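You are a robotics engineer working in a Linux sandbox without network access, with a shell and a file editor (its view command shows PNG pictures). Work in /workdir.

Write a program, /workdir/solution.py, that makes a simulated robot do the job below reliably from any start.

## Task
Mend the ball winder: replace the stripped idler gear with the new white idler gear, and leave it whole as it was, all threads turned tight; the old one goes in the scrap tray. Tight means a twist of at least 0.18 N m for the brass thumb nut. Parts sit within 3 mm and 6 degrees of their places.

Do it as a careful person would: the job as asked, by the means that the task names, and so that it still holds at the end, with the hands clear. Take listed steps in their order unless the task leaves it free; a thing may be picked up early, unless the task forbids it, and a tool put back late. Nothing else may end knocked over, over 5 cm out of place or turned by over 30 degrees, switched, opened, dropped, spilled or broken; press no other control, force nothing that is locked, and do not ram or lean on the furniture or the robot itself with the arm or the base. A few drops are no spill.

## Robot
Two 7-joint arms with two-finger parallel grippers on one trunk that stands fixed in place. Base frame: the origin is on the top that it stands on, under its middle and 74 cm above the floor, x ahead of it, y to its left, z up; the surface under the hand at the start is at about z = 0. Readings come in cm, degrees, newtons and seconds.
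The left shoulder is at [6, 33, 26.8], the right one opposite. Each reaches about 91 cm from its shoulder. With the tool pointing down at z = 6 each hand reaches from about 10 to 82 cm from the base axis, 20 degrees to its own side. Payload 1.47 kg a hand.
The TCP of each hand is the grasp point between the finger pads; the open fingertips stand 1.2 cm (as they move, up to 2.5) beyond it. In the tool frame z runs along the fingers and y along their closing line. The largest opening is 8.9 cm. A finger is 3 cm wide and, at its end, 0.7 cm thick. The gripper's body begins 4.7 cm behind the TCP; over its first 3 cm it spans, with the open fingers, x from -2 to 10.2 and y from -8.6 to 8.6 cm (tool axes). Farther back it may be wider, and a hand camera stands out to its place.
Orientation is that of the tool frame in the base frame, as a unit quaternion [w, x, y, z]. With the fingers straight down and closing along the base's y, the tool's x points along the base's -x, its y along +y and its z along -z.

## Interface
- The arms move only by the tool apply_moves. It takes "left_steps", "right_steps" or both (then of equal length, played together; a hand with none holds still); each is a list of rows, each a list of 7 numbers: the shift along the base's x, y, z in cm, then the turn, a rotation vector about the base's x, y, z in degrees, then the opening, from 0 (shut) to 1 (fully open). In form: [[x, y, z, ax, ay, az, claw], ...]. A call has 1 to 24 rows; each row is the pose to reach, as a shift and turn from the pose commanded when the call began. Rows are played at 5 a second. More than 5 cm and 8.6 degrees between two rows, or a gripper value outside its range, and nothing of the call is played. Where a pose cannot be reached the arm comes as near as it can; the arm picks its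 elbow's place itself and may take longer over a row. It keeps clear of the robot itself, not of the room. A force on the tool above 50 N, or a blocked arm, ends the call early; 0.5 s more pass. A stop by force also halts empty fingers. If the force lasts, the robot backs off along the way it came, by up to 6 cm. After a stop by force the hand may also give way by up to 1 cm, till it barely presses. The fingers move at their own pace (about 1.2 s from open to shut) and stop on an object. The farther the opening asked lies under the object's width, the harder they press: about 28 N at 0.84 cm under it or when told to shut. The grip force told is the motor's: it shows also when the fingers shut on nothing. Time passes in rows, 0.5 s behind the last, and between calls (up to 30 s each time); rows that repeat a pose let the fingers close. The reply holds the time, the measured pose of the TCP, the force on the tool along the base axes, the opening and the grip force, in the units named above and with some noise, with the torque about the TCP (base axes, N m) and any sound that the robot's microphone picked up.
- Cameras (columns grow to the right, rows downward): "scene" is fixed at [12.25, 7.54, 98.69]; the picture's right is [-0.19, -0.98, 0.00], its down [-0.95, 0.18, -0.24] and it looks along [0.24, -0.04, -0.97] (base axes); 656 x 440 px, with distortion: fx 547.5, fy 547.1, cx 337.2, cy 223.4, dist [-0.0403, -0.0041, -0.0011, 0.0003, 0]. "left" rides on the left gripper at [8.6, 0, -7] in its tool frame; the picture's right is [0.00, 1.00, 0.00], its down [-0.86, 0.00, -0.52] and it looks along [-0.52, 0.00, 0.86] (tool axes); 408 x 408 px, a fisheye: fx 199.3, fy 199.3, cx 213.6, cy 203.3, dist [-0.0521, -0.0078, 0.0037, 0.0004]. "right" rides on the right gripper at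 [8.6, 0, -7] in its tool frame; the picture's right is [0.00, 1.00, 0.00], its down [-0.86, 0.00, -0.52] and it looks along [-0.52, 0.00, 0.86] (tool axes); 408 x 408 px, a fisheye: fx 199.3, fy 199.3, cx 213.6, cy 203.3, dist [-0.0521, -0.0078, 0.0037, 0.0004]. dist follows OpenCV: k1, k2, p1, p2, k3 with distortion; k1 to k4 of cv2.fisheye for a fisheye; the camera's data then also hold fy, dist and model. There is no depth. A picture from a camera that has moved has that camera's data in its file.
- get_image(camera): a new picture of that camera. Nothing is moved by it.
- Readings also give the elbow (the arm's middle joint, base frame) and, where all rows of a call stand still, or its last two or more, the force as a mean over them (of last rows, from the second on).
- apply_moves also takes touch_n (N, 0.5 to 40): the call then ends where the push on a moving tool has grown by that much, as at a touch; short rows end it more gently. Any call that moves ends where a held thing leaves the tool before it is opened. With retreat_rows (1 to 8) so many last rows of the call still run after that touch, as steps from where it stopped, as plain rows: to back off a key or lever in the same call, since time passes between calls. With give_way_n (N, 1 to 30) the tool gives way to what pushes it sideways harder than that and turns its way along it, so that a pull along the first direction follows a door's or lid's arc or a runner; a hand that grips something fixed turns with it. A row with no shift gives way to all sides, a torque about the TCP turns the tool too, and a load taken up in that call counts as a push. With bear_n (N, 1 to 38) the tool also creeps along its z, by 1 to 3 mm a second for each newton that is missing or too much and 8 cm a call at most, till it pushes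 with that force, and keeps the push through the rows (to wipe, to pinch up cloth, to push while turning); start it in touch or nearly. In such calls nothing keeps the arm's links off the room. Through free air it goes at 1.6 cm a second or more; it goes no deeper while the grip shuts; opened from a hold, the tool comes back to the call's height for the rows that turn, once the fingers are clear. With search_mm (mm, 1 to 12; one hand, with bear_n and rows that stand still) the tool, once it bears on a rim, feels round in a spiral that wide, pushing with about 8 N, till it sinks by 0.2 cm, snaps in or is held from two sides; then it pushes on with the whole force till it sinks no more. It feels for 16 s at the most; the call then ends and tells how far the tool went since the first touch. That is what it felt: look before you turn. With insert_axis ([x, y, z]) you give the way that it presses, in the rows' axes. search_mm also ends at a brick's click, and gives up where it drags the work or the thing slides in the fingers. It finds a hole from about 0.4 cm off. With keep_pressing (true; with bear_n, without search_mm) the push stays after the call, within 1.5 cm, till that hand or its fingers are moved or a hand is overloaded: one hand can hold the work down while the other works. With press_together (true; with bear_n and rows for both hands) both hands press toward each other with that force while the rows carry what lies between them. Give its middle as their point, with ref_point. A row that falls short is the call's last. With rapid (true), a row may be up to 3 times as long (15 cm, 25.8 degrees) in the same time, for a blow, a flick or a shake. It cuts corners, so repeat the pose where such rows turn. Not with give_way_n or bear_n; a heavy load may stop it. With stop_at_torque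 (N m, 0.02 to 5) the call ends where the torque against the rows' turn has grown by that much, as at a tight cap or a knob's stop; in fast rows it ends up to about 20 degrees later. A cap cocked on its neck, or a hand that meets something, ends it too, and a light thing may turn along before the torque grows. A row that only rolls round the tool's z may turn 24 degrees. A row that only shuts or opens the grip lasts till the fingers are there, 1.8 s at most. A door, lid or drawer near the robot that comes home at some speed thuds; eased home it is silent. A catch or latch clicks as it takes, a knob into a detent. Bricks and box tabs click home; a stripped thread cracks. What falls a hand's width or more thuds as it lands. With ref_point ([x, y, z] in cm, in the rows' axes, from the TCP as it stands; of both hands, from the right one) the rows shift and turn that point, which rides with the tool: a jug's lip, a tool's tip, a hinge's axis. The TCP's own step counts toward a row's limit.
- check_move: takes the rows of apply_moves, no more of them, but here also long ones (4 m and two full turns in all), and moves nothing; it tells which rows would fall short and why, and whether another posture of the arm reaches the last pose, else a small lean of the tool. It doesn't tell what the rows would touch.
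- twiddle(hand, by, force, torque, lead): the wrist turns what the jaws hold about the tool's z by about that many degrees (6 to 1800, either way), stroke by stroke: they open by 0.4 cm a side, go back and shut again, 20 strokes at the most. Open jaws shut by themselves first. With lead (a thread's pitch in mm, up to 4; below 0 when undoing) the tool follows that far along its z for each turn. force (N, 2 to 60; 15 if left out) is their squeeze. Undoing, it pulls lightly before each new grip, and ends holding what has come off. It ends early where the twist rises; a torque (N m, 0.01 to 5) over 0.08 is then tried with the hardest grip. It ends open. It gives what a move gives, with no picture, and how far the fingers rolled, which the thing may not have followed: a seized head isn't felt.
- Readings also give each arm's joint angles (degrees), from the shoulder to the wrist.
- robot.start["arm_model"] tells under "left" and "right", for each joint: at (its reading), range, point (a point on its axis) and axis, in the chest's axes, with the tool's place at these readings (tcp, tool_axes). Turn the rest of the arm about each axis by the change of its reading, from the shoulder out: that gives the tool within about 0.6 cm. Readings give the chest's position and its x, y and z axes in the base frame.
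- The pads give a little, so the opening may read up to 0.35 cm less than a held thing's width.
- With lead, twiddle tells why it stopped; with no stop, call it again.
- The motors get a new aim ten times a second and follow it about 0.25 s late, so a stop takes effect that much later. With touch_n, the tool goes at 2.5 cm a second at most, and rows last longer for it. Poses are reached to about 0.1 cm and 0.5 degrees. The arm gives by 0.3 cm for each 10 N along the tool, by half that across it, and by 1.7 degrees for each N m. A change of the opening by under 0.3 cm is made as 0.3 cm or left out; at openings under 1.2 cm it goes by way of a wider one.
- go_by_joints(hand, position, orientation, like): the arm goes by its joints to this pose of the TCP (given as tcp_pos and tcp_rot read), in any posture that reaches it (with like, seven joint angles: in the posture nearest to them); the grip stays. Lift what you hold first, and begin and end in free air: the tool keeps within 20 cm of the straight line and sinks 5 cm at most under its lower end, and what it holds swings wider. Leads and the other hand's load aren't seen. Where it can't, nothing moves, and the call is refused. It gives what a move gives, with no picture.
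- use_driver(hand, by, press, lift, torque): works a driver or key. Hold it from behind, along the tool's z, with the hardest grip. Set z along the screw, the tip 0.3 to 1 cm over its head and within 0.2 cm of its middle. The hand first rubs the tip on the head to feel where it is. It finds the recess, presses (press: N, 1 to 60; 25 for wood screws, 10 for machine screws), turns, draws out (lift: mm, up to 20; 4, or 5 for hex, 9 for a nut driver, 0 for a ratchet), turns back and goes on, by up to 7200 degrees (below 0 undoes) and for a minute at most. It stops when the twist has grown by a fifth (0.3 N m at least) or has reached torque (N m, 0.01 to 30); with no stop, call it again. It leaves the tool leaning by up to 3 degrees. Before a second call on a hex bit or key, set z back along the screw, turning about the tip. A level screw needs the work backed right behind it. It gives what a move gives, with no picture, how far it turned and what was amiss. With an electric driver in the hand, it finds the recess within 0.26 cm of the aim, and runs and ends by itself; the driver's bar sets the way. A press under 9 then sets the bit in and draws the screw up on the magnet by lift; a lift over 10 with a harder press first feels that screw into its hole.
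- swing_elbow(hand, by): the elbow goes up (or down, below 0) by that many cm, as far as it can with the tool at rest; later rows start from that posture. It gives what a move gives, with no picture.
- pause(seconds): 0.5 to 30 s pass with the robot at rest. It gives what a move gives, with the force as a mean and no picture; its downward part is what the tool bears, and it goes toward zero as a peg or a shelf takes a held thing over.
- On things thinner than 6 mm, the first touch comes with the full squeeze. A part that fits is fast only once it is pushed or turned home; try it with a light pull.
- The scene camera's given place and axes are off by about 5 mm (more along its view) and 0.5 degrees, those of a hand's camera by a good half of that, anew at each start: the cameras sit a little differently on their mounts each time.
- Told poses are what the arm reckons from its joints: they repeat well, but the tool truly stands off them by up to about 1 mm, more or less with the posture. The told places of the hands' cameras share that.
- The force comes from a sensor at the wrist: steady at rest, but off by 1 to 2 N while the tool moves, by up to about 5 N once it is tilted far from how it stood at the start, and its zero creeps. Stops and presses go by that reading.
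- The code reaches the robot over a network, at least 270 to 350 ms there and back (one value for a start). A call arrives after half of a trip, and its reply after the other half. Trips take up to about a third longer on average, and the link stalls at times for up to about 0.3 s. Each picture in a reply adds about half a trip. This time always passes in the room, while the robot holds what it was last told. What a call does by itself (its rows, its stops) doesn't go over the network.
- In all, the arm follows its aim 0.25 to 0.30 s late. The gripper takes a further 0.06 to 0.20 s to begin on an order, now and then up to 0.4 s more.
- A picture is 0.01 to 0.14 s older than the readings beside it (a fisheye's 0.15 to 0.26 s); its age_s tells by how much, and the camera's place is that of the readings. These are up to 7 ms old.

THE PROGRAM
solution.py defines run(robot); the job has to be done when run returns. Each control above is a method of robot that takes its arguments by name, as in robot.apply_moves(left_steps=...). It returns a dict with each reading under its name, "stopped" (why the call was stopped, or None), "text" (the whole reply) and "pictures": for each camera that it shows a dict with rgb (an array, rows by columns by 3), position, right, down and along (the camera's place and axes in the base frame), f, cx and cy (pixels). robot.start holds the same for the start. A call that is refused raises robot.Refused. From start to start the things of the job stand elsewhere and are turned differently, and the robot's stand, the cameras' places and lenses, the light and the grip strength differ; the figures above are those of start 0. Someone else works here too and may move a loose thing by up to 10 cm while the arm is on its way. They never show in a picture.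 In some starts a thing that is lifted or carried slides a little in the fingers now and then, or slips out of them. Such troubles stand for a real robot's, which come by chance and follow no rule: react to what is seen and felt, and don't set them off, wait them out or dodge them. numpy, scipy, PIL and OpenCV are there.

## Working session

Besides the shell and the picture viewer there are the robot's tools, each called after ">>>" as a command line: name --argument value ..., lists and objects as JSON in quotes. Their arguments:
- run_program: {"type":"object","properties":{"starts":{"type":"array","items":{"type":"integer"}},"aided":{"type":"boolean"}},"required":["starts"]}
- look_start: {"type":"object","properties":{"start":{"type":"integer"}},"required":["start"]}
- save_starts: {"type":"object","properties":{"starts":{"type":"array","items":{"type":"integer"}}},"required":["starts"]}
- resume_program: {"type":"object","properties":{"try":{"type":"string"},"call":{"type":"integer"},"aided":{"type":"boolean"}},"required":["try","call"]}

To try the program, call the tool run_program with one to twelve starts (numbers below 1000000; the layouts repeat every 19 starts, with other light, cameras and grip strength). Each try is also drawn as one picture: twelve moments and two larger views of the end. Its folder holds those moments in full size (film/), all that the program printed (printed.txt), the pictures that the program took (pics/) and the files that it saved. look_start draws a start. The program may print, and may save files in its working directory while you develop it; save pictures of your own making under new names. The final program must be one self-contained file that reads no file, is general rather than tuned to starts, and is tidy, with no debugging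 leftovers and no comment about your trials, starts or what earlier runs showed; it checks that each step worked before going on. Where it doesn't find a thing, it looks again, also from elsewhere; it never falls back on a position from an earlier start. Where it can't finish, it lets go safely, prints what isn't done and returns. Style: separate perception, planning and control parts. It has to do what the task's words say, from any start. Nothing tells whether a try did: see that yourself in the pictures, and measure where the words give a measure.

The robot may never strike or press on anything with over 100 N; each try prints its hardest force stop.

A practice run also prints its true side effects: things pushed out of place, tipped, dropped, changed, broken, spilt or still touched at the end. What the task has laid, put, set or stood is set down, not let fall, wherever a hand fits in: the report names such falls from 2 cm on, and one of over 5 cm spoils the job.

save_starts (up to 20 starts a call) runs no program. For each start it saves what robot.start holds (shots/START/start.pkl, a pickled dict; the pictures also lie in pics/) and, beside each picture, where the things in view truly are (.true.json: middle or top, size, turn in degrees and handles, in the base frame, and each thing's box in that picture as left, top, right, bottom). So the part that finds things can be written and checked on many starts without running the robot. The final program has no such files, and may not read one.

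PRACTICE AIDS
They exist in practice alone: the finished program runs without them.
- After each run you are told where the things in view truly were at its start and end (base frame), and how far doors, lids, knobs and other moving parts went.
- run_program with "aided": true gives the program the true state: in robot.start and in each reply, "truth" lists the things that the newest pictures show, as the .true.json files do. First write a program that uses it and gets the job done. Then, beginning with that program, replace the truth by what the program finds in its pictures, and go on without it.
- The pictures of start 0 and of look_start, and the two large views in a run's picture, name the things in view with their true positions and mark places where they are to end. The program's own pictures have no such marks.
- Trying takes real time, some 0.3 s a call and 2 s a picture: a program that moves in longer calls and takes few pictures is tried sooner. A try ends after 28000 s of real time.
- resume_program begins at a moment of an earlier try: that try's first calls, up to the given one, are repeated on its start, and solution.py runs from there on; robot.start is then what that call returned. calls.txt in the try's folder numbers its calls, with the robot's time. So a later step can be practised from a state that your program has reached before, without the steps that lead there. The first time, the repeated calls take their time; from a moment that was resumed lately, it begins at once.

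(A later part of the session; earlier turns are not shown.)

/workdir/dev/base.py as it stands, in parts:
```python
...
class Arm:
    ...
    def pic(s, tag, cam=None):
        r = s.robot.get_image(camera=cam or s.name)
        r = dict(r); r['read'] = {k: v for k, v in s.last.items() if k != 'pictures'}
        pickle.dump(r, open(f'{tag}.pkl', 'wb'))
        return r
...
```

>>> run_program --starts '[1,3,9,12,5,15]' --aided true

```text
start 1: the program ran to its end; ended at 96 s after 57 calls; force stops 0; side effects: none; picture: runs/013_start1/film.png
truly, at the start (base frame, cm): drive gear middle [35.5, -23.8, 4.2], turned -90.0 degrees; cone pinion middle [35.5, -32.2, 4.2], turned -90.0 degrees; white idler gear middle [39.5, -48.2, 2.0], turned 156.0 degrees; gear cover middle [35.5, -28.0, 4.6], turned -90.0 degrees; brass thumb nut middle [35.5, -17.8, 6.2], turned -90.0 degrees; brass thumb nut middle [35.5, -38.2, 6.2], turned -90.0 degrees; winder crank middle [34.1, -23.8, 8.1], turned -90.0 degrees; winding cone middle [35.5, -32.2, 10.1], turned -90.0 degrees; stripped idler gear middle [35.5, -29.0, 3.7], turned -90.0 degrees; scrap tray top [44.5, -58.0, 1.3], turned -90.0 degrees; scrap tray middle [44.5, -58.0, 1.9], turned -90.0 degrees; ball winder base middle [35.5, -28.0, 4.0], turned -90.0 degrees; brown project board middle [38.5, -28.0, 0.5], turned -90.0 degrees; winder leaflet middle [67.5, -28.0, 13.3], turned -90.0 degrees
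truly, at the end (base frame, cm): drive gear middle [35.5, -23.8, 4.2], turned -90.0 degrees; cone pinion middle [35.5, -32.2, 4.2], turned -90.0 degrees; white idler gear middle [47.6, -20.1, 2.0], turned 156.0 degrees; gear cover middle [35.5, -28.0, 4.6], turned -90.0 degrees; brass thumb nut middle [35.5, -17.8, 6.2], turned -90.0 degrees; brass thumb nut middle [35.5, -38.2, 6.2], turned -90.0 degrees; winder crank middle [25.2, -15.0, 3.3], turned -90.0 degrees; winding cone middle [25.0, -30.0, 5.3], turned -94.0 degrees; stripped idler gear middle [35.5, -29.0, 3.7], turned -90.0 degrees; scrap tray top [44.5, -58.0, 1.3], turned -90.0 degrees; brown project board middle [38.5, -28.0, 0.5], turned -90.0 degrees; ball winder base middle [35.5, -28.0, 4.0], turned -90.0 degrees; winder leaflet middle [67.5, -28.0, 13.3], turned -90.0 degrees; yellow jumper middle [36.2, 33.6, 2.8], its own corners (two of the hem, then the upper outer ends) [[45.9, 32.3, 1.0], [27.7, 24.6, 0.8], [31.6, 32.0, 0.8], [35.7, 39.0, 0.9]], the middle of its top edge [37.7, 26.8, 0.6], 20% lying open; canvas basket middle [36.0, 33.4, 3.5], turned -90.0 degrees; scrap tray middle [44.5, -58.0, 1.9], turned -90.0 degrees
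winding cone 2 rel [ 0.06 -0.06 -2.92] tilt 0 op 3.46 heard: pop
winding cone 3 rel [ 0.01 -0.01 -3.3 ] tilt 0 op 3.39 
winder crank 2 rel [-1.38  0.   -0.47] tilt 0 op 3.18 heard: pop
winder crank 3 rel [-1.41  0.05 -0.57] tilt 0 op 3.18 
white idler gear 2 rel [ 0.04  0.01 -1.59] tilt 0 op 3.43 
white idler gear 3 rel [-0.03 -0.07 -1.63] tilt 0 op 3.43

start 3: the program ran to its end; ended at 92 s after 57 calls; force stops 0; side effects: none; picture: runs/013_start3/film.png
truly, at the start (base frame, cm): drive gear middle [35.5, -18.8, 4.2], turned -90.0 degrees; cone pinion middle [35.5, -27.2, 4.2], turned -90.0 degrees; white idler gear middle [45.3, -29.1, 2.0], turned 121.0 degrees; gear cover middle [35.5, -23.0, 4.6], turned -90.0 degrees; brass thumb nut middle [35.5, -12.8, 6.2], turned -90.0 degrees; brass thumb nut middle [35.5, -33.2, 6.2], turned -90.0 degrees; winder crank middle [34.1, -18.8, 8.1], turned -90.0 degrees; winding cone middle [35.5, -27.2, 10.1], turned -90.0 degrees; stripped idler gear middle [35.5, -24.0, 3.7], turned -90.0 degrees; scrap tray top [40.8, -46.0, 1.3], turned 176.0 degrees; scrap tray middle [40.8, -46.0, 1.9], turned 176.0 degrees; ball winder base middle [35.5, -23.0, 4.0], turned -90.0 degrees; brown project board middle [38.5, -23.0, 0.5], turned -90.0 degrees; winder leaflet middle [68.4, -25.4, 13.3], turned -90.0 degrees
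truly, at the end (base frame, cm): drive gear middle [35.5, -18.8, 4.2], turned -90.0 degrees; cone pinion middle [35.5, -27.2, 4.2], turned -90.0 degrees; white idler gear middle [47.5, -15.0, 2.0], turned 121.0 degrees; gear cover middle [35.5, -23.0, 4.6], turned -90.0 degrees; brass thumb nut middle [35.5, -12.8, 6.2], turned -90.0 degrees; winder crank middle [25.2, -10.0, 3.3], turned -90.0 degrees; winding cone middle [25.1, -24.9, 5.3], turned -90.0 degrees; stripped idler gear middle [35.5, -24.0, 3.7], turned -90.0 degrees; scrap tray top [40.8, -46.0, 1.3], turned 176.0 degrees; brown project board middle [38.5, -23.0, 0.5], turned -90.0 degrees; ball winder base middle [35.5, -23.0, 4.0], turned -90.0 degrees; winder leaflet middle [68.4, -25.4, 13.3], turned -90.0 degrees; yellow jumper middle [36.2, 38.6, 2.8], its own corners (two of the hem, then the upper outer ends) [[45.9, 37.3, 1.0], [27.7, 29.6, 0.8], [31.6, 37.0, 0.8], [35.7, 44.0, 0.9]], the middle of its top edge [37.7, 31.8, 0.6], 20% lying open; scrap tray middle [40.8, -46.0, 1.9], turned 176.0 degrees; canvas basket middle [36.0, 38.4, 3.5], turned -90.0 degrees
winding cone 2 rel [ 0.    0.03 -2.98] tilt 0 op 3.48 heard: pop
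winding cone 3 rel [ 0.02  0.05 -2.92] tilt 0 op 3.48 
winder crank 2 rel [-1.3   0.05 -0.54] tilt 0 op 3.21 heard: pop
winder crank 3 rel [-1.3  -0.03 -0.57] tilt 0 op 3.21 
white idler gear 2 rel [ 0.03  0.02 -1.68] tilt 0 op 3.48 
white idler gear 3 rel [-0.03  0.04 -1.67] tilt 1 op 3.48

start 9: the program crashed; ended at 40 s after 22 calls; force stops 0; side effects: bw cone is still touched; picture: runs/013_start9/film.png
truly, at the start (base frame, cm): drive gear middle [30.5, -28.8, 4.2], turned -90.0 degrees; cone pinion middle [30.5, -37.2, 4.2], turned -90.0 degrees; white idler gear middle [34.7, -49.5, 2.0], turned -71.0 degrees; gear cover middle [30.5, -33.0, 4.6], turned -90.0 degrees; brass thumb nut middle [30.5, -22.8, 6.2], turned -90.0 degrees; brass thumb nut middle [30.5, -43.2, 6.2], turned -90.0 degrees; winder crank middle [29.1, -28.8, 8.1], turned -90.0 degrees; winding cone middle [30.5, -37.2, 10.1], turned -90.0 degrees; stripped idler gear middle [30.5, -34.0, 3.7], turned -90.0 degrees; scrap tray top [32.4, -61.2, 1.3], turned -18.0 degrees; scrap tray middle [32.4, -61.2, 1.9], turned -18.0 degrees; ball winder base middle [30.5, -33.0, 4.0], turned -90.0 degrees; brown project board middle [33.5, -33.0, 0.5], turned -90.0 degrees; winder leaflet middle [62.5, -33.0, 13.3], turned -90.0 degrees; yellow jumper middle [31.2, 28.6, 2.8], its own corners (two of the hem, then the upper outer ends) [[40.9, 27.3, 1.0], [22.7, 19.6, 0.8], [26.6, 27.0, 0.8], [30.7, 34.1, 0.9]], the middle of its top edge [32.7, 21.8, 0.6], 20% lying open; canvas basket middle [31.0, 28.4, 3.5], turned -90.0 degrees
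truly, at the end (base frame, cm): drive gear middle [30.5, -28.8, 4.2], turned -90.0 degrees; cone pinion middle [30.5, -37.2, 4.2], turned -90.0 degrees; white idler gear middle [34.7, -49.5, 2.0], turned -71.0 degrees; gear cover middle [30.5, -33.0, 4.6], turned -90.0 degrees; brass thumb nut middle [30.5, -22.8, 6.2], turned -90.0 degrees; brass thumb nut middle [30.5, -43.2, 6.2], turned -90.0 degrees; winder crank middle [29.1, -28.8, 8.1], turned -90.0 degrees; winding cone middle [20.0, -35.0, 6.8], turned -90.0 degrees; stripped idler gear middle [30.5, -34.0, 3.7], turned -90.0 degrees; scrap tray top [32.4, -61.2, 1.3], turned -18.0 degrees; ball winder base middle [30.5, -33.0, 4.0], turned -90.0 degrees; brown project board middle [33.5, -33.0, 0.5], turned -90.0 degrees; scrap tray middle [32.4, -61.2, 1.9], turned -18.0 degrees; yellow jumper middle [31.2, 28.6, 2.8], its own corners (two of the hem, then the upper outer ends) [[40.9, 27.3, 1.0], [22.7, 19.6, 0.8], [26.6, 27.0, 0.8], [30.7, 34.1, 0.9]], the middle of its top edge [32.7, 21.8, 0.6], 20% lying open; canvas basket middle [31.0, 28.4, 3.5], turned -90.0 degrees; winder leaflet middle [62.5, -33.0, 13.3], turned -90.0 degrees
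winding cone 2 rel [-0.1  -0.01 -2.99] tilt 0 op 3.47 heard: pop
[short] t=39.8 p=[ 20.11 -35.02   9.75] ypr=[-90.    0.2  -0.1] F=[-0.4  0.  -0.1] T=[ 0.01 -0.05 -0.01] op=3.47 gf=27.6 right hand out of reach, approached as far as the arm can: r
[  39.2 -115.3  -60.7  181.2  -60.   114.6  -49.5]
Traceback (most recent call last):
  File "solution.py", line 110, in run
    carry(A, 'winding cone', seen, c+[0,-4.2,13], -90, c+[-10.5,-2,8.2], 'c')
    ~~~~~^^^^^^^^^^^^^^^^^^^^^^^^^^^^^^^^^^^^^^^^^^^^^^^^^^^^^^^^^^^^^^^^^^^^
  File "solution.py", line 99, in carry
    A.move([*dst[:2], A.p[2]]); print(A.extra(), end=''); A.move(np.array(dst)+[0,0,1]); rep('3')
                                                          ~~~~~~^^^^^^^^^^^^^^^^^^^^^^^
  File "solution.py", line 52, in move
    s.rel(p-s.p, w, **kw)
    ~~~~~^^^^^^^^^^^^^^^^
  File "solution.py", line 43, in rel
    s.show('short'); print(s.get('joint angles')); raise Short()
                                                   ^^^^^^^^^^^^^
<run_path>.Short

start 12: the program ran to its end; ended at 97 s after 57 calls; force stops 0; side effects: none; picture: runs/013_start12/film.png
truly, at the start (base frame, cm): drive gear middle [35.5, -23.8, 4.2], turned -90.0 degrees; cone pinion middle [35.5, -32.2, 4.2], turned -90.0 degrees; white idler gear middle [33.1, -45.5, 2.0], turned 71.0 degrees; gear cover middle [35.5, -28.0, 4.6], turned -90.0 degrees; brass thumb nut middle [35.5, -17.8, 6.2], turned -90.0 degrees; brass thumb nut middle [35.5, -38.2, 6.2], turned -90.0 degrees; winder crank middle [34.1, -23.8, 8.1], turned -90.0 degrees; winding cone middle [35.5, -32.2, 10.1], turned -90.0 degrees; stripped idler gear middle [35.5, -29.0, 3.7], turned -90.0 degrees; scrap tray top [44.5, -58.0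, 1.3], turned -90.0 degrees; scrap tray middle [44.5, -58.0, 1.9], turned -90.0 degrees; ball winder base middle [35.5, -28.0, 4.0], turned -90.0 degrees; brown project board middle [38.5, -28.0, 0.5], turned -90.0 degrees; winder leaflet middle [68.1, -28.8, 13.3], turned -89.0 degrees
truly, at the end (base frame, cm): drive gear middle [35.5, -23.8, 4.2], turned -90.0 degrees; cone pinion middle [35.5, -32.2, 4.2], turned -90.0 degrees; white idler gear middle [47.5, -20.1, 2.0], turned 71.0 degrees; gear cover middle [35.5, -28.0, 4.6], turned -90.0 degrees; brass thumb nut middle [35.5, -17.8, 6.2], turned -90.0 degrees; brass thumb nut middle [35.5, -38.2, 6.2], turned -90.0 degrees; winder crank middle [25.2, -15.1, 3.3], turned -90.0 degrees; winding cone middle [25.0, -29.9, 5.3], turned -90.0 degrees; stripped idler gear middle [35.5, -29.0, 3.7], turned -90.0 degrees; scrap tray top [44.5, -58.0, 1.3], turned -90.0 degrees; brown project board middle [38.5, -28.0, 0.5], turned -90.0 degrees; ball winder base middle [35.5, -28.0, 4.0], turned -90.0 degrees; winder leaflet middle [68.1, -28.8, 13.3], turned -89.0 degrees; yellow jumper middle [36.2, 33.6, 2.8], its own corners (two of the hem, then the upper outer ends) [[45.9, 32.3, 1.0], [27.7, 24.6, 0.8], [31.6, 32.0, 0.8], [35.7, 39.1, 0.9]], the middle of its top edge [37.7, 26.8, 0.6], 20% lying open; canvas basket middle [36.0, 33.4, 3.5], turned -90.0 degrees; scrap tray middle [44.5, -58.0, 1.9], turned -90.0 degrees
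winding cone 2 rel [ 0.03  0.13 -3.02] tilt 0 op 3.48 heard: pop
winding cone 3 rel [ 0.02  0.05 -3.07] tilt 0 op 3.48 
winder crank 2 rel [-1.32  0.05 -0.53] tilt 0 op 3.19 heard: pop
winder crank 3 rel [-1.38  0.04 -0.45] tilt 0 op 3.19 
white idler gear 2 rel [-0.04 -0.02 -1.61] tilt 0 op 3.4 
white idler gear 3 rel [-0.01  0.02 -1.66] tilt 0 op 3.4

start 5: the program ran to its end; ended at 96 s after 57 calls; force stops 0; side effects: none; picture: runs/013_start5/film.png
truly, at the start (base frame, cm): drive gear middle [35.5, 16.2, 4.2], turned -90.0 degrees; cone pinion middle [35.5, 7.8, 4.2], turned -90.0 degrees; white idler gear middle [45.3, 9.0, 2.0], turned -95.0 degrees; gear cover middle [35.5, 12.0, 4.6], turned -90.0 degrees; brass thumb nut middle [35.5, 22.2, 6.2], turned -90.0 degrees; brass thumb nut middle [35.5, 1.8, 6.2], turned -90.0 degrees; winder crank middle [34.1, 16.2, 8.1], turned -90.0 degrees; winding cone middle [35.5, 7.8, 10.1], turned -90.0 degrees; stripped idler gear middle [35.5, 11.0, 3.7], turned -90.0 degrees; scrap tray top [44.5, -18.0, 1.3], turned -90.0 degrees; ball winder base middle [35.5, 12.0, 4.0], turned -90.0 degrees; brown project board middle [38.5, 12.0, 0.5], turned -90.0 degrees; scrap tray middle [44.5, -18.0, 1.9], turned -90.0 degrees; winder leaflet middle [68.0, 7.1, 13.3], turned -90.0 degrees
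truly, at the end (base frame, cm): drive gear middle [35.5, 16.2, 4.2], turned -90.0 degrees; cone pinion middle [35.5, 7.8, 4.2], turned -90.0 degrees; white idler gear middle [47.5, 20.0, 2.0], turned -95.0 degrees; gear cover middle [35.5, 12.0, 4.6], turned -90.0 degrees; brass thumb nut middle [35.5, 22.2, 6.2], turned -90.0 degrees; brass thumb nut middle [35.5, 1.8, 6.2], turned -90.0 degrees; winder crank middle [25.1, 25.0, 3.3], turned -90.0 degrees; winding cone middle [25.0, 9.9, 5.3], turned -90.0 degrees; stripped idler gear middle [35.5, 11.0, 3.7], turned -90.0 degrees; scrap tray top [44.5, -18.0, 1.3], turned -90.0 degrees; brown project board middle [38.5, 12.0, 0.5], turned -90.0 degrees; ball winder base middle [35.5, 12.0, 4.0], turned -90.0 degrees; winder leaflet middle [68.0, 7.1, 13.3], turned -90.0 degrees; yellow jumper middle [36.2, 73.6, 2.8], its own corners (two of the hem, then the upper outer ends) [[45.8, 72.3, 1.0], [27.7, 64.6, 0.8], [31.6, 72.0, 0.8], [35.7, 79.1, 0.9]], the middle of its top edge [37.6, 66.8, 0.6], 20% lying open; canvas basket middle [36.0, 73.4, 3.5], turned -90.0 degrees; scrap tray middle [44.5, -18.0, 1.9], turned -90.0 degrees
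winding cone 2 rel [ 0.04 -0.11 -2.87] tilt 0 op 3.47 heard: pop
winding cone 3 rel [ 0.05 -0.15 -2.9 ] tilt 0 op 3.47 
winder crank 2 rel [-1.4   0.02 -0.46] tilt 0 op 3.2 heard: pop
winder crank 3 rel [-1.37  0.07 -0.48] tilt 0 op 3.2 
white idler gear 2 rel [ 0.07 -0.03 -1.61] tilt 0 op 3.44 
white idler gear 3 rel [ 0.08 -0.01 -1.56] tilt 0 op 3.44

start 15: the program ran to its end; ended at 97 s after 57 calls; force stops 0; side effects: none; picture: runs/013_start15/film.png
truly, at the start (base frame, cm): drive gear middle [35.5, -28.8, 4.2], turned -90.0 degrees; cone pinion middle [35.5, -37.2, 4.2], turned -90.0 degrees; white idler gear middle [42.2, -50.2, 2.0], turned -11.0 degrees; gear cover middle [35.5, -33.0, 4.6], turned -90.0 degrees; brass thumb nut middle [35.5, -22.8, 6.2], turned -90.0 degrees; brass thumb nut middle [35.5, -43.2, 6.2], turned -90.0 degrees; winder crank middle [34.1, -28.8, 8.1], turned -90.0 degrees; winding cone middle [35.5, -37.2, 10.1], turned -90.0 degrees; stripped idler gear middle [35.5, -34.0, 3.7], turned -90.0 degrees; scrap tray top [37.1, -59.2, 1.3], turned 169.0 degrees; scrap tray middle [37.1, -59.2, 1.9], turned 169.0 degrees; ball winder base middle [35.5, -33.0, 4.0], turned -90.0 degrees; brown project board middle [38.5, -33.0, 0.5], turned -90.0 degrees; winder leaflet middle [67.5, -33.0, 13.3], turned -90.0 degrees; yellow jumper middle [36.2, 28.6, 2.8], its own corners (two of the hem, then the upper outer ends) [[45.9, 27.3, 1.0], [27.7, 19.6, 0.8], [31.6, 27.0, 0.8], [35.7, 34.0, 0.9]], the middle of its top edge [37.7, 21.8, 0.6], 20% lying open; canvas basket middle [36.0, 28.4, 3.5], turned -90.0 degrees
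truly, at the end (base frame, cm): drive gear middle [35.5, -28.8, 4.2], turned -90.0 degrees; cone pinion middle [35.5, -37.2, 4.2], turned -90.0 degrees; white idler gear middle [47.5, -25.0, 2.0], turned -13.0 degrees; gear cover middle [35.5, -33.0, 4.6], turned -90.0 degrees; brass thumb nut middle [35.5, -22.8, 6.2], turned -90.0 degrees; brass thumb nut middle [35.5, -43.2, 6.2], turned -90.0 degrees; winder crank middle [25.2, -20.0, 3.3], turned -90.0 degrees; winding cone middle [25.0, -35.0, 5.3], turned -90.0 degrees; stripped idler gear middle [35.5, -34.0, 3.7], turned -90.0 degrees; scrap tray top [37.1, -59.2, 1.3], turned 169.0 degrees; brown project board middle [38.5, -33.0, 0.5], turned -90.0 degrees; ball winder base middle [35.5, -33.0, 4.0], turned -90.0 degrees; winder leaflet middle [67.5, -33.0, 13.3], turned -90.0 degrees; yellow jumper middle [36.2, 28.6, 2.8], its own corners (two of the hem, then the upper outer ends) [[45.9, 27.3, 1.0], [27.7, 19.6, 0.8], [31.6, 27.0, 0.8], [35.7, 34.0, 0.9]], the middle of its top edge [37.7, 21.8, 0.6], 20% lying open; canvas basket middle [36.0, 28.4, 3.5], turned -90.0 degrees; scrap tray middle [37.1, -59.2, 1.9], turned 169.0 degrees
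winding cone 2 rel [-0.04 -0.01 -2.91] tilt 0 op 3.48 heard: pop
winding cone 3 rel [-0.04  0.03 -2.95] tilt 0 op 3.48 
winder crank 2 rel [-1.38  0.02 -0.51] tilt 0 op 3.19 heard: pop
winder crank 3 rel [-1.33  0.01 -0.48] tilt 0 op 3.19 
MOVED hover white idler gear [ 42.2 -50.2   2.    0. ] [ 48.2 -48.2   2.    0. ]
white idler gear 2 rel [-0.01 -0.07 -1.57] tilt 0 op 3.36 
white idler gear 3 rel [ 0.04 -0.08 -1.58] tilt 0 op 3.36
```

```bash
mkdir -p /workdir/src; cd /workdir; cat > src/00_head.py <<'EOF'
"""Mend the ball winder: strip it, swap the idler gear, and build it up again.

Lengths are in cm, angles in degrees, forces in N; places are in the base frame.
"""
import math
from dataclasses import dataclass, field, replace

import cv2
import numpy as np
from scipy.spatial.transform import Rotation


# ----------------------------------------------------------------------------
# Geometry
# ----------------------------------------------------------------------------

UP = np.array([0.0, 0.0, 1.0])


def rotation(vector):
    return Rotation.from_rotvec(np.asarray(vector, float), degrees=True).as_matrix()


def rotation_vector(matrix):
    return Rotation.from_matrix(matrix).as_rotvec(degrees=True)


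def about_z(angle):
    return rotation([0, 0, angle])


def wrap(angle, period=360.0):
    return (angle + period / 2) % period - period / 2


def heading(vector):
    return math.degrees(math.atan2(vector[1], vector[0]))


def norm(vector):
    return float(np.linalg.norm(vector))


def unit(vectors):
    return vectors / np.maximum(np.linalg.norm(vectors, axis=-1, keepdims=True), 1e-9)


def at_height(point, z):
    return np.array([point[0], point[1], z], float)


def shortest_turn(a, b):
    """The smallest rotation that takes the direction a to the direction b."""
    axis = np.cross(a, b)
    angle = math.degrees(math.atan2(norm(axis), float(np.dot(a, b))))
    return rotation(unit(axis) * angle)


class Pose:
    """A rigid placement: position p and rotation matrix R."""

    def __init__(self, p=(0, 0, 0), R=None):
        self.p = np.array(p, float)
        self.R = np.eye(3) if R is None else np.array(R, float)

    def __matmul__(self, other):
        return Pose(self.p + self.R @ other.p, self.R @ other.R)

    def __call__(self, points):
        return np.asarray(points, float) @ self.R.T + self.p

    def inverse(self):
        return Pose(-self.R.T @ self.p, self.R.T)

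    def shifted(self, shift):
        return Pose(self.p + shift, self.R)

    def nudged(self, step):
        """Shifted by step[:3] and turned about its own origin by step[3:]."""
        return Pose(self.p + step[:3], rotation(step[3:]) @ self.R)

    @property
    def yaw(self):
        return heading(self.R[:, 0])

    @property
    def tilt(self):
        return math.degrees(math.acos(np.clip(self.R[2, 2], -1, 1)))


EOF
cat > src/10_shapes.py <<'EOF'
# ----------------------------------------------------------------------------
# Shapes of the parts
# ----------------------------------------------------------------------------

@dataclass(frozen=True)
class Round:
    """An upright cylinder or cone stump with an optional bore."""
    z0: float
    z1: float
    r0: float
    r1: float = 0.0
    x: float = 0.0
    y: float = 0.0
    bore: float = 0.0

    def radius(self, z):
        return self.r0 + ((self.r1 or self.r0) - self.r0) * (z - self.z0) / (self.z1 - self.z0)

    def holds(self, points, margin):
        z = points[..., 2]
        off = np.hypot(points[..., 0] - self.x, points[..., 1] - self.y)
        return (z > self.z0 - margin) & (z < self.z1 + margin) & (off < self.radius(z) + margin)

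    def edges(self, eye, spacing):
        """Points and tangents of the rims and of the outline seen from eye."""
        parts = [circle(self.x, self.y, z, self.radius(z), spacing) for z in (self.z0, self.z1)]
        if self.bore:
            end = self.z1 if eye[2] > self.z0 else self.z0
            parts.append(circle(self.x, self.y, end, self.bore, spacing / 2))
        offset = eye[:2] - (self.x, self.y)
        reach = self.radius(eye[2]) / max(norm(offset), 1e-6)
        if abs(reach) < 1:
            for side in (-1, 1):
                angle = math.atan2(offset[1], offset[0]) + side * math.acos(reach)
                ends = [(self.x + self.radius(z) * math.cos(angle),
                         self.y + self.radius(z) * math.sin(angle), z) for z in (self.z0, self.z1)]
                parts.append(line(*ends, spacing))
        return parts


@dataclass(frozen=True)
class Block:
    """A box along its own axes; holes are (x, y, radius) through it."""
    x0: float
    x1: float
    y0: float
    y1: float
    z0: float
    z1: float
    holes: tuple = ()
    clear: bool = False

    def holds(self, points, margin):
        low = np.array([self.x0, self.y0, self.z0]) - margin
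        high = np.array([self.x1, self.y1, self.z1]) + margin
        return np.all((points > low) & (points < high), axis=-1)

    def edges(self, eye, spacing):
        corners = [(self.x0, self.y0), (self.x1, self.y0), (self.x1, self.y1), (self.x0, self.y1)]
        parts = []
        for a, b in zip(corners, corners[1:] + corners[:1]):
            parts += [line((*a, z), (*b, z), spacing) for z in (self.z0, self.z1)]
        top = self.z1 if eye[2] > self.z0 else self.z0
        return parts + [circle(x, y, top, r, spacing / 2) for x, y, r in self.holes]


def circle(x, y, z, radius, spacing):
    count = max(10, round(2 * math.pi * radius / spacing))
    angles = np.arange(count) * 2 * math.pi / count
    cos, sin, zero = np.cos(angles), np.sin(angles), np.zeros(count)
    return np.c_[x + radius * cos, y + radius * sin, z + zero], np.c_[-sin, cos, zero]


def line(a, b, spacing):
    a, b = np.array(a, float), np.array(b, float)
    count = max(1, round(norm(b - a) / spacing))
    along = (np.arange(count)[:, None] + 0.5) / count
    return a + along * (b - a), np.tile(unit(b - a), (count, 1))


EOF
cat > dev/vis0.py <<'EOF'
import pickle, glob, json, sys
exec(open('/workdir/src/00_head.py').read()); exec(open('/workdir/src/10_shapes.py').read())
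np.set_printoptions(suppress=True, precision=2, linewidth=200)
def load(f):
    r = pickle.load(open(f,'rb')); return list(r['pictures'].values())[0], r
def proj(pic, P, delta=np.zeros(6)):
    cam = Pose(pic['position'], np.c_[pic['right'], pic['down'], pic['along']]) @ Pose(delta[:3], rotation(delta[3:]))
    q = cam.inverse()(P); r = np.hypot(q[:,0], q[:,1]); th = np.arctan2(r, q[:,2]); k = pic['dist']
    d = th*(1+k[0]*th**2+k[1]*th**4+k[2]*th**6+k[3]*th**8)/np.maximum(r,1e-9)
    return np.c_[pic['cx']+pic['f']*d*q[:,0], pic['cy']+pic['fy']*d*q[:,1]]
def pinhole(pic, target, size=400, span=12., delta=np.zeros(6)):
    """a virtual pinhole view centred on target, upright"""
    cam = Pose(pic['position'], np.c_[pic['right'], pic['down'], pic['along']]) @ Pose(delta[:3], rotation(delta[3:]))
    a = unit(np.array(target)-cam.p); r = unit(np.cross(a, UP)); d = np.cross(a, r)
    g = (np.arange(size)-size/2)/size*span
    P = np.array(target)+g[None,:,None]*r+g[:,None,None]*d
    uv = proj(pic, P.reshape(-1,3), delta).reshape(size,size,2).astype(np.float32)
    return cv2.remap(pic['rgb'], uv[...,0], uv[...,1], cv2.INTER_CUBIC)
EOF
cat > tmp/v.py <<'EOF'
exec(open('/workdir/dev/vis0.py').read())
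R='/workdir/runs/'
items=[('002_start0/a5',[35.5,7.8,9.5],12),('002_start0/a5',[35.5,16.2,7],10),('002_start0/a5',[35.5,11,4],8),('007_start0/g1',[35.5,7.8,4.5],8),
('008_start0/w1',[35.5,1.8,4.5],8),('008_start0/w1',[49,0,3],9),('008_start0/w1',[39.5,-5.3,2],6),('008_start0/i0',[24.6,8.9,1.7],6)]
ims=[pinhole(load(R+f+'.pkl')[0],t,400,s) for f,t,s in items]
cv2.imwrite('/workdir/tmp/a.png', np.vstack([np.hstack(ims[:4]),np.hstack(ims[4:])])[...,::-1])
EOF
python3 tmp/v.py
```

```text
(no output)
```

View /workdir/tmp/a.png

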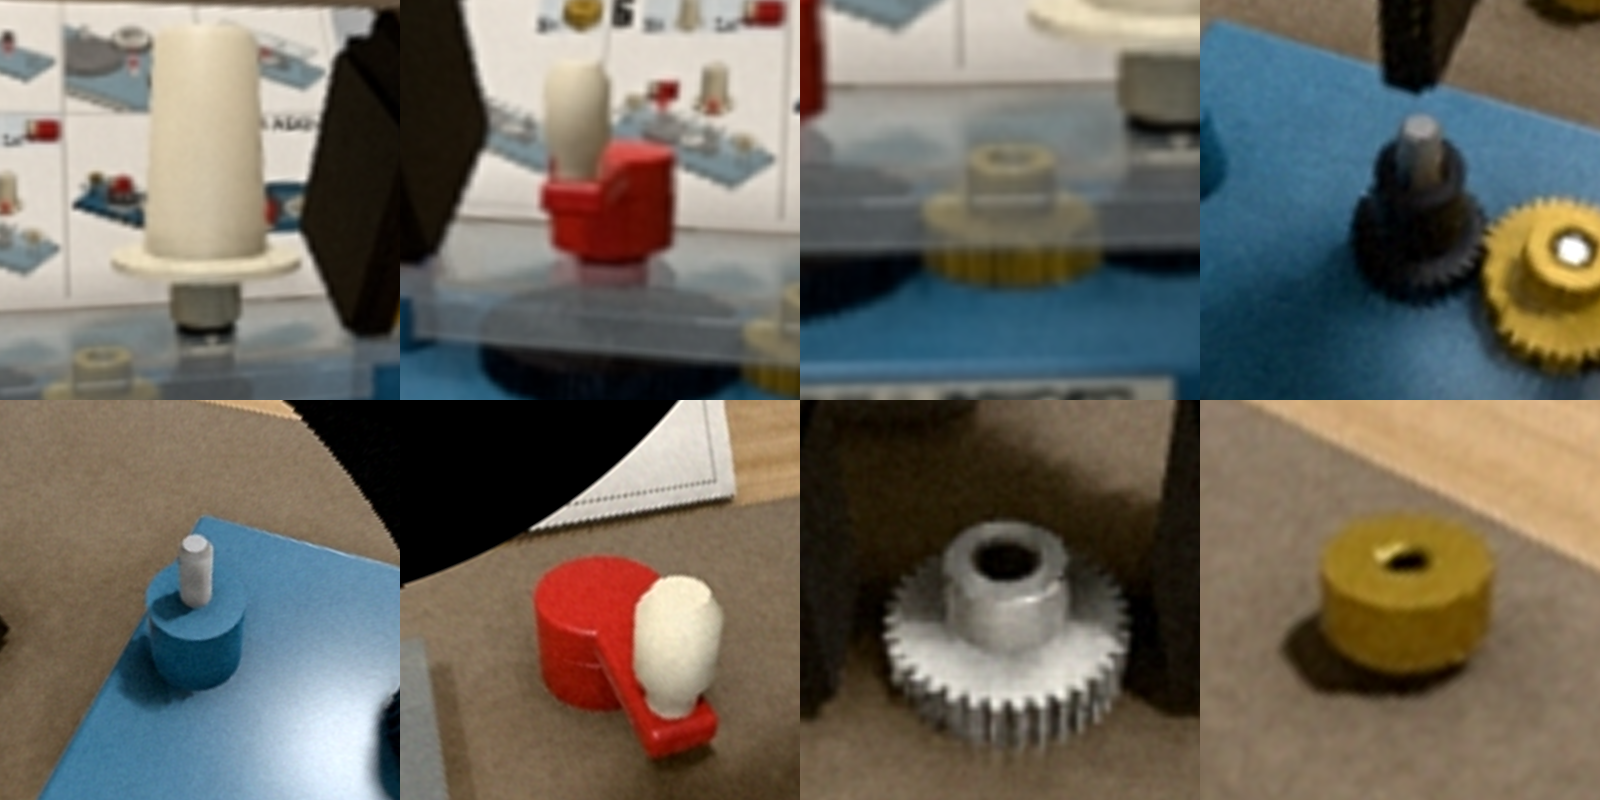

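```bash
cd /workdir; ls; ls dev src runs 2>/dev/null; cat src/00_head.py src/10_shapes.py
```

```text
dev
pics
runs
shots
solution.py
src
start0
tmp
dev:
base.py
e1.py
e10.py
e2.py
e3.py
e4.py
e5.py
e6.py
e7.py
e8.py
e9.py
sheet.py
vis0.py

runs:
002_start0
003_start0
004_start0
005_start0
006_start0
007_start0
008_start0
009_start0
010_start0
011_start0
012_start1
012_start12
012_start17
012_start18
012_start3
012_start9
013_start1
013_start12
013_start15
013_start3
013_start5
013_start9

src:
00_head.py
10_shapes.py
"""Mend the ball winder: strip it, swap the idler gear, and build it up again.

Lengths are in cm, angles in degrees, forces in N; places are in the base frame.
"""
import math
from dataclasses import dataclass, field, replace

import cv2
import numpy as np
from scipy.spatial.transform import Rotation


# ----------------------------------------------------------------------------
# Geometry
# ----------------------------------------------------------------------------

UP = np.array([0.0, 0.0, 1.0])


def rotation(vector):
    return Rotation.from_rotvec(np.asarray(vector, float), degrees=True).as_matrix()


def rotation_vector(matrix):
    return Rotation.from_matrix(matrix).as_rotvec(degrees=True)


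def about_z(angle):
    return rotation([0, 0, angle])


def wrap(angle, period=360.0):
    return (angle + period / 2) % period - period / 2


def heading(vector):
    return math.degrees(math.atan2(vector[1], vector[0]))


def norm(vector):
    return float(np.linalg.norm(vector))


def unit(vectors):
    return vectors / np.maximum(np.linalg.norm(vectors, axis=-1, keepdims=True), 1e-9)


def at_height(point, z):
    return np.array([point[0], point[1], z], float)


def shortest_turn(a, b):
    """The smallest rotation that takes the direction a to the direction b."""
    axis = np.cross(a, b)
    angle = math.degrees(math.atan2(norm(axis), float(np.dot(a, b))))
    return rotation(unit(axis) * angle)


class Pose:
    """A rigid placement: position p and rotation matrix R."""

    def __init__(self, p=(0, 0, 0), R=None):
        self.p = np.array(p, float)
        self.R = np.eye(3) if R is None else np.array(R, float)

    def __matmul__(self, other):
        return Pose(self.p + self.R @ other.p, self.R @ other.R)

    def __call__(self, points):
        return np.asarray(points, float) @ self.R.T + self.p

    def inverse(self):
        return Pose(-self.R.T @ self.p, self.R.T)

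    def shifted(self, shift):
        return Pose(self.p + shift, self.R)

    def nudged(self, step):
        """Shifted by step[:3] and turned about its own origin by step[3:]."""
        return Pose(self.p + step[:3], rotation(step[3:]) @ self.R)

    @property
    def yaw(self):
        return heading(self.R[:, 0])

    @property
    def tilt(self):
        return math.degrees(math.acos(np.clip(self.R[2, 2], -1, 1)))


# ----------------------------------------------------------------------------
# Shapes of the parts
# ----------------------------------------------------------------------------

@dataclass(frozen=True)
class Round:
    """An upright cylinder or cone stump with an optional bore."""
    z0: float
    z1: float
    r0: float
    r1: float = 0.0
    x: float = 0.0
    y: float = 0.0
    bore: float = 0.0

    def radius(self, z):
        return self.r0 + ((self.r1 or self.r0) - self.r0) * (z - self.z0) / (self.z1 - self.z0)

    def holds(self, points, margin):
        z = points[..., 2]
        off = np.hypot(points[..., 0] - self.x, points[..., 1] - self.y)
        return (z > self.z0 - margin) & (z < self.z1 + margin) & (off < self.radius(z) + margin)

    def edges(self, eye, spacing):
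        """Points and tangents of the rims and of the outline seen from eye."""
        parts = [circle(self.x, self.y, z, self.radius(z), spacing) for z in (self.z0, self.z1)]
        if self.bore:
            end = self.z1 if eye[2] > self.z0 else self.z0
            parts.append(circle(self.x, self.y, end, self.bore, spacing / 2))
        offset = eye[:2] - (self.x, self.y)
        reach = self.radius(eye[2]) / max(norm(offset), 1e-6)
        if abs(reach) < 1:
            for side in (-1, 1):
                angle = math.atan2(offset[1], offset[0]) + side * math.acos(reach)
                ends = [(self.x + self.radius(z) * math.cos(angle),
                         self.y + self.radius(z) * math.sin(angle), z) for z in (self.z0, self.z1)]
                parts.append(line(*ends, spacing))
        return parts


@dataclass(frozen=True)
class Block:
    """A box along its own axes; holes are (x, y, radius) through it."""
    x0: float
    x1: float
    y0: float
    y1: float
    z0: float
    z1: float
    holes: tuple = ()
    clear: bool = False

    def holds(self, points, margin):
        low = np.array([self.x0, self.y0, self.z0]) - margin
        high = np.array([self.x1, self.y1, self.z1]) + margin
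        return np.all((points > low) & (points < high), axis=-1)

    def edges(self, eye, spacing):
        corners = [(self.x0, self.y0), (self.x1, self.y0), (self.x1, self.y1), (self.x0, self.y1)]
        parts = []
        for a, b in zip(corners, corners[1:] + corners[:1]):
            parts += [line((*a, z), (*b, z), spacing) for z in (self.z0, self.z1)]
        top = self.z1 if eye[2] > self.z0 else self.z0
        return parts + [circle(x, y, top, r, spacing / 2) for x, y, r in self.holes]


def circle(x, y, z, radius, spacing):
    count = max(10, round(2 * math.pi * radius / spacing))
    angles = np.arange(count) * 2 * math.pi / count
    cos, sin, zero = np.cos(angles), np.sin(angles), np.zeros(count)
    return np.c_[x + radius * cos, y + radius * sin, z + zero], np.c_[-sin, cos, zero]


def line(a, b, spacing):
    a, b = np.array(a, float), np.array(b, float)
    count = max(1, round(norm(b - a) / spacing))
    along = (np.arange(count)[:, None] + 0.5) / count
    return a + along * (b - a), np.tile(unit(b - a), (count, 1))
```

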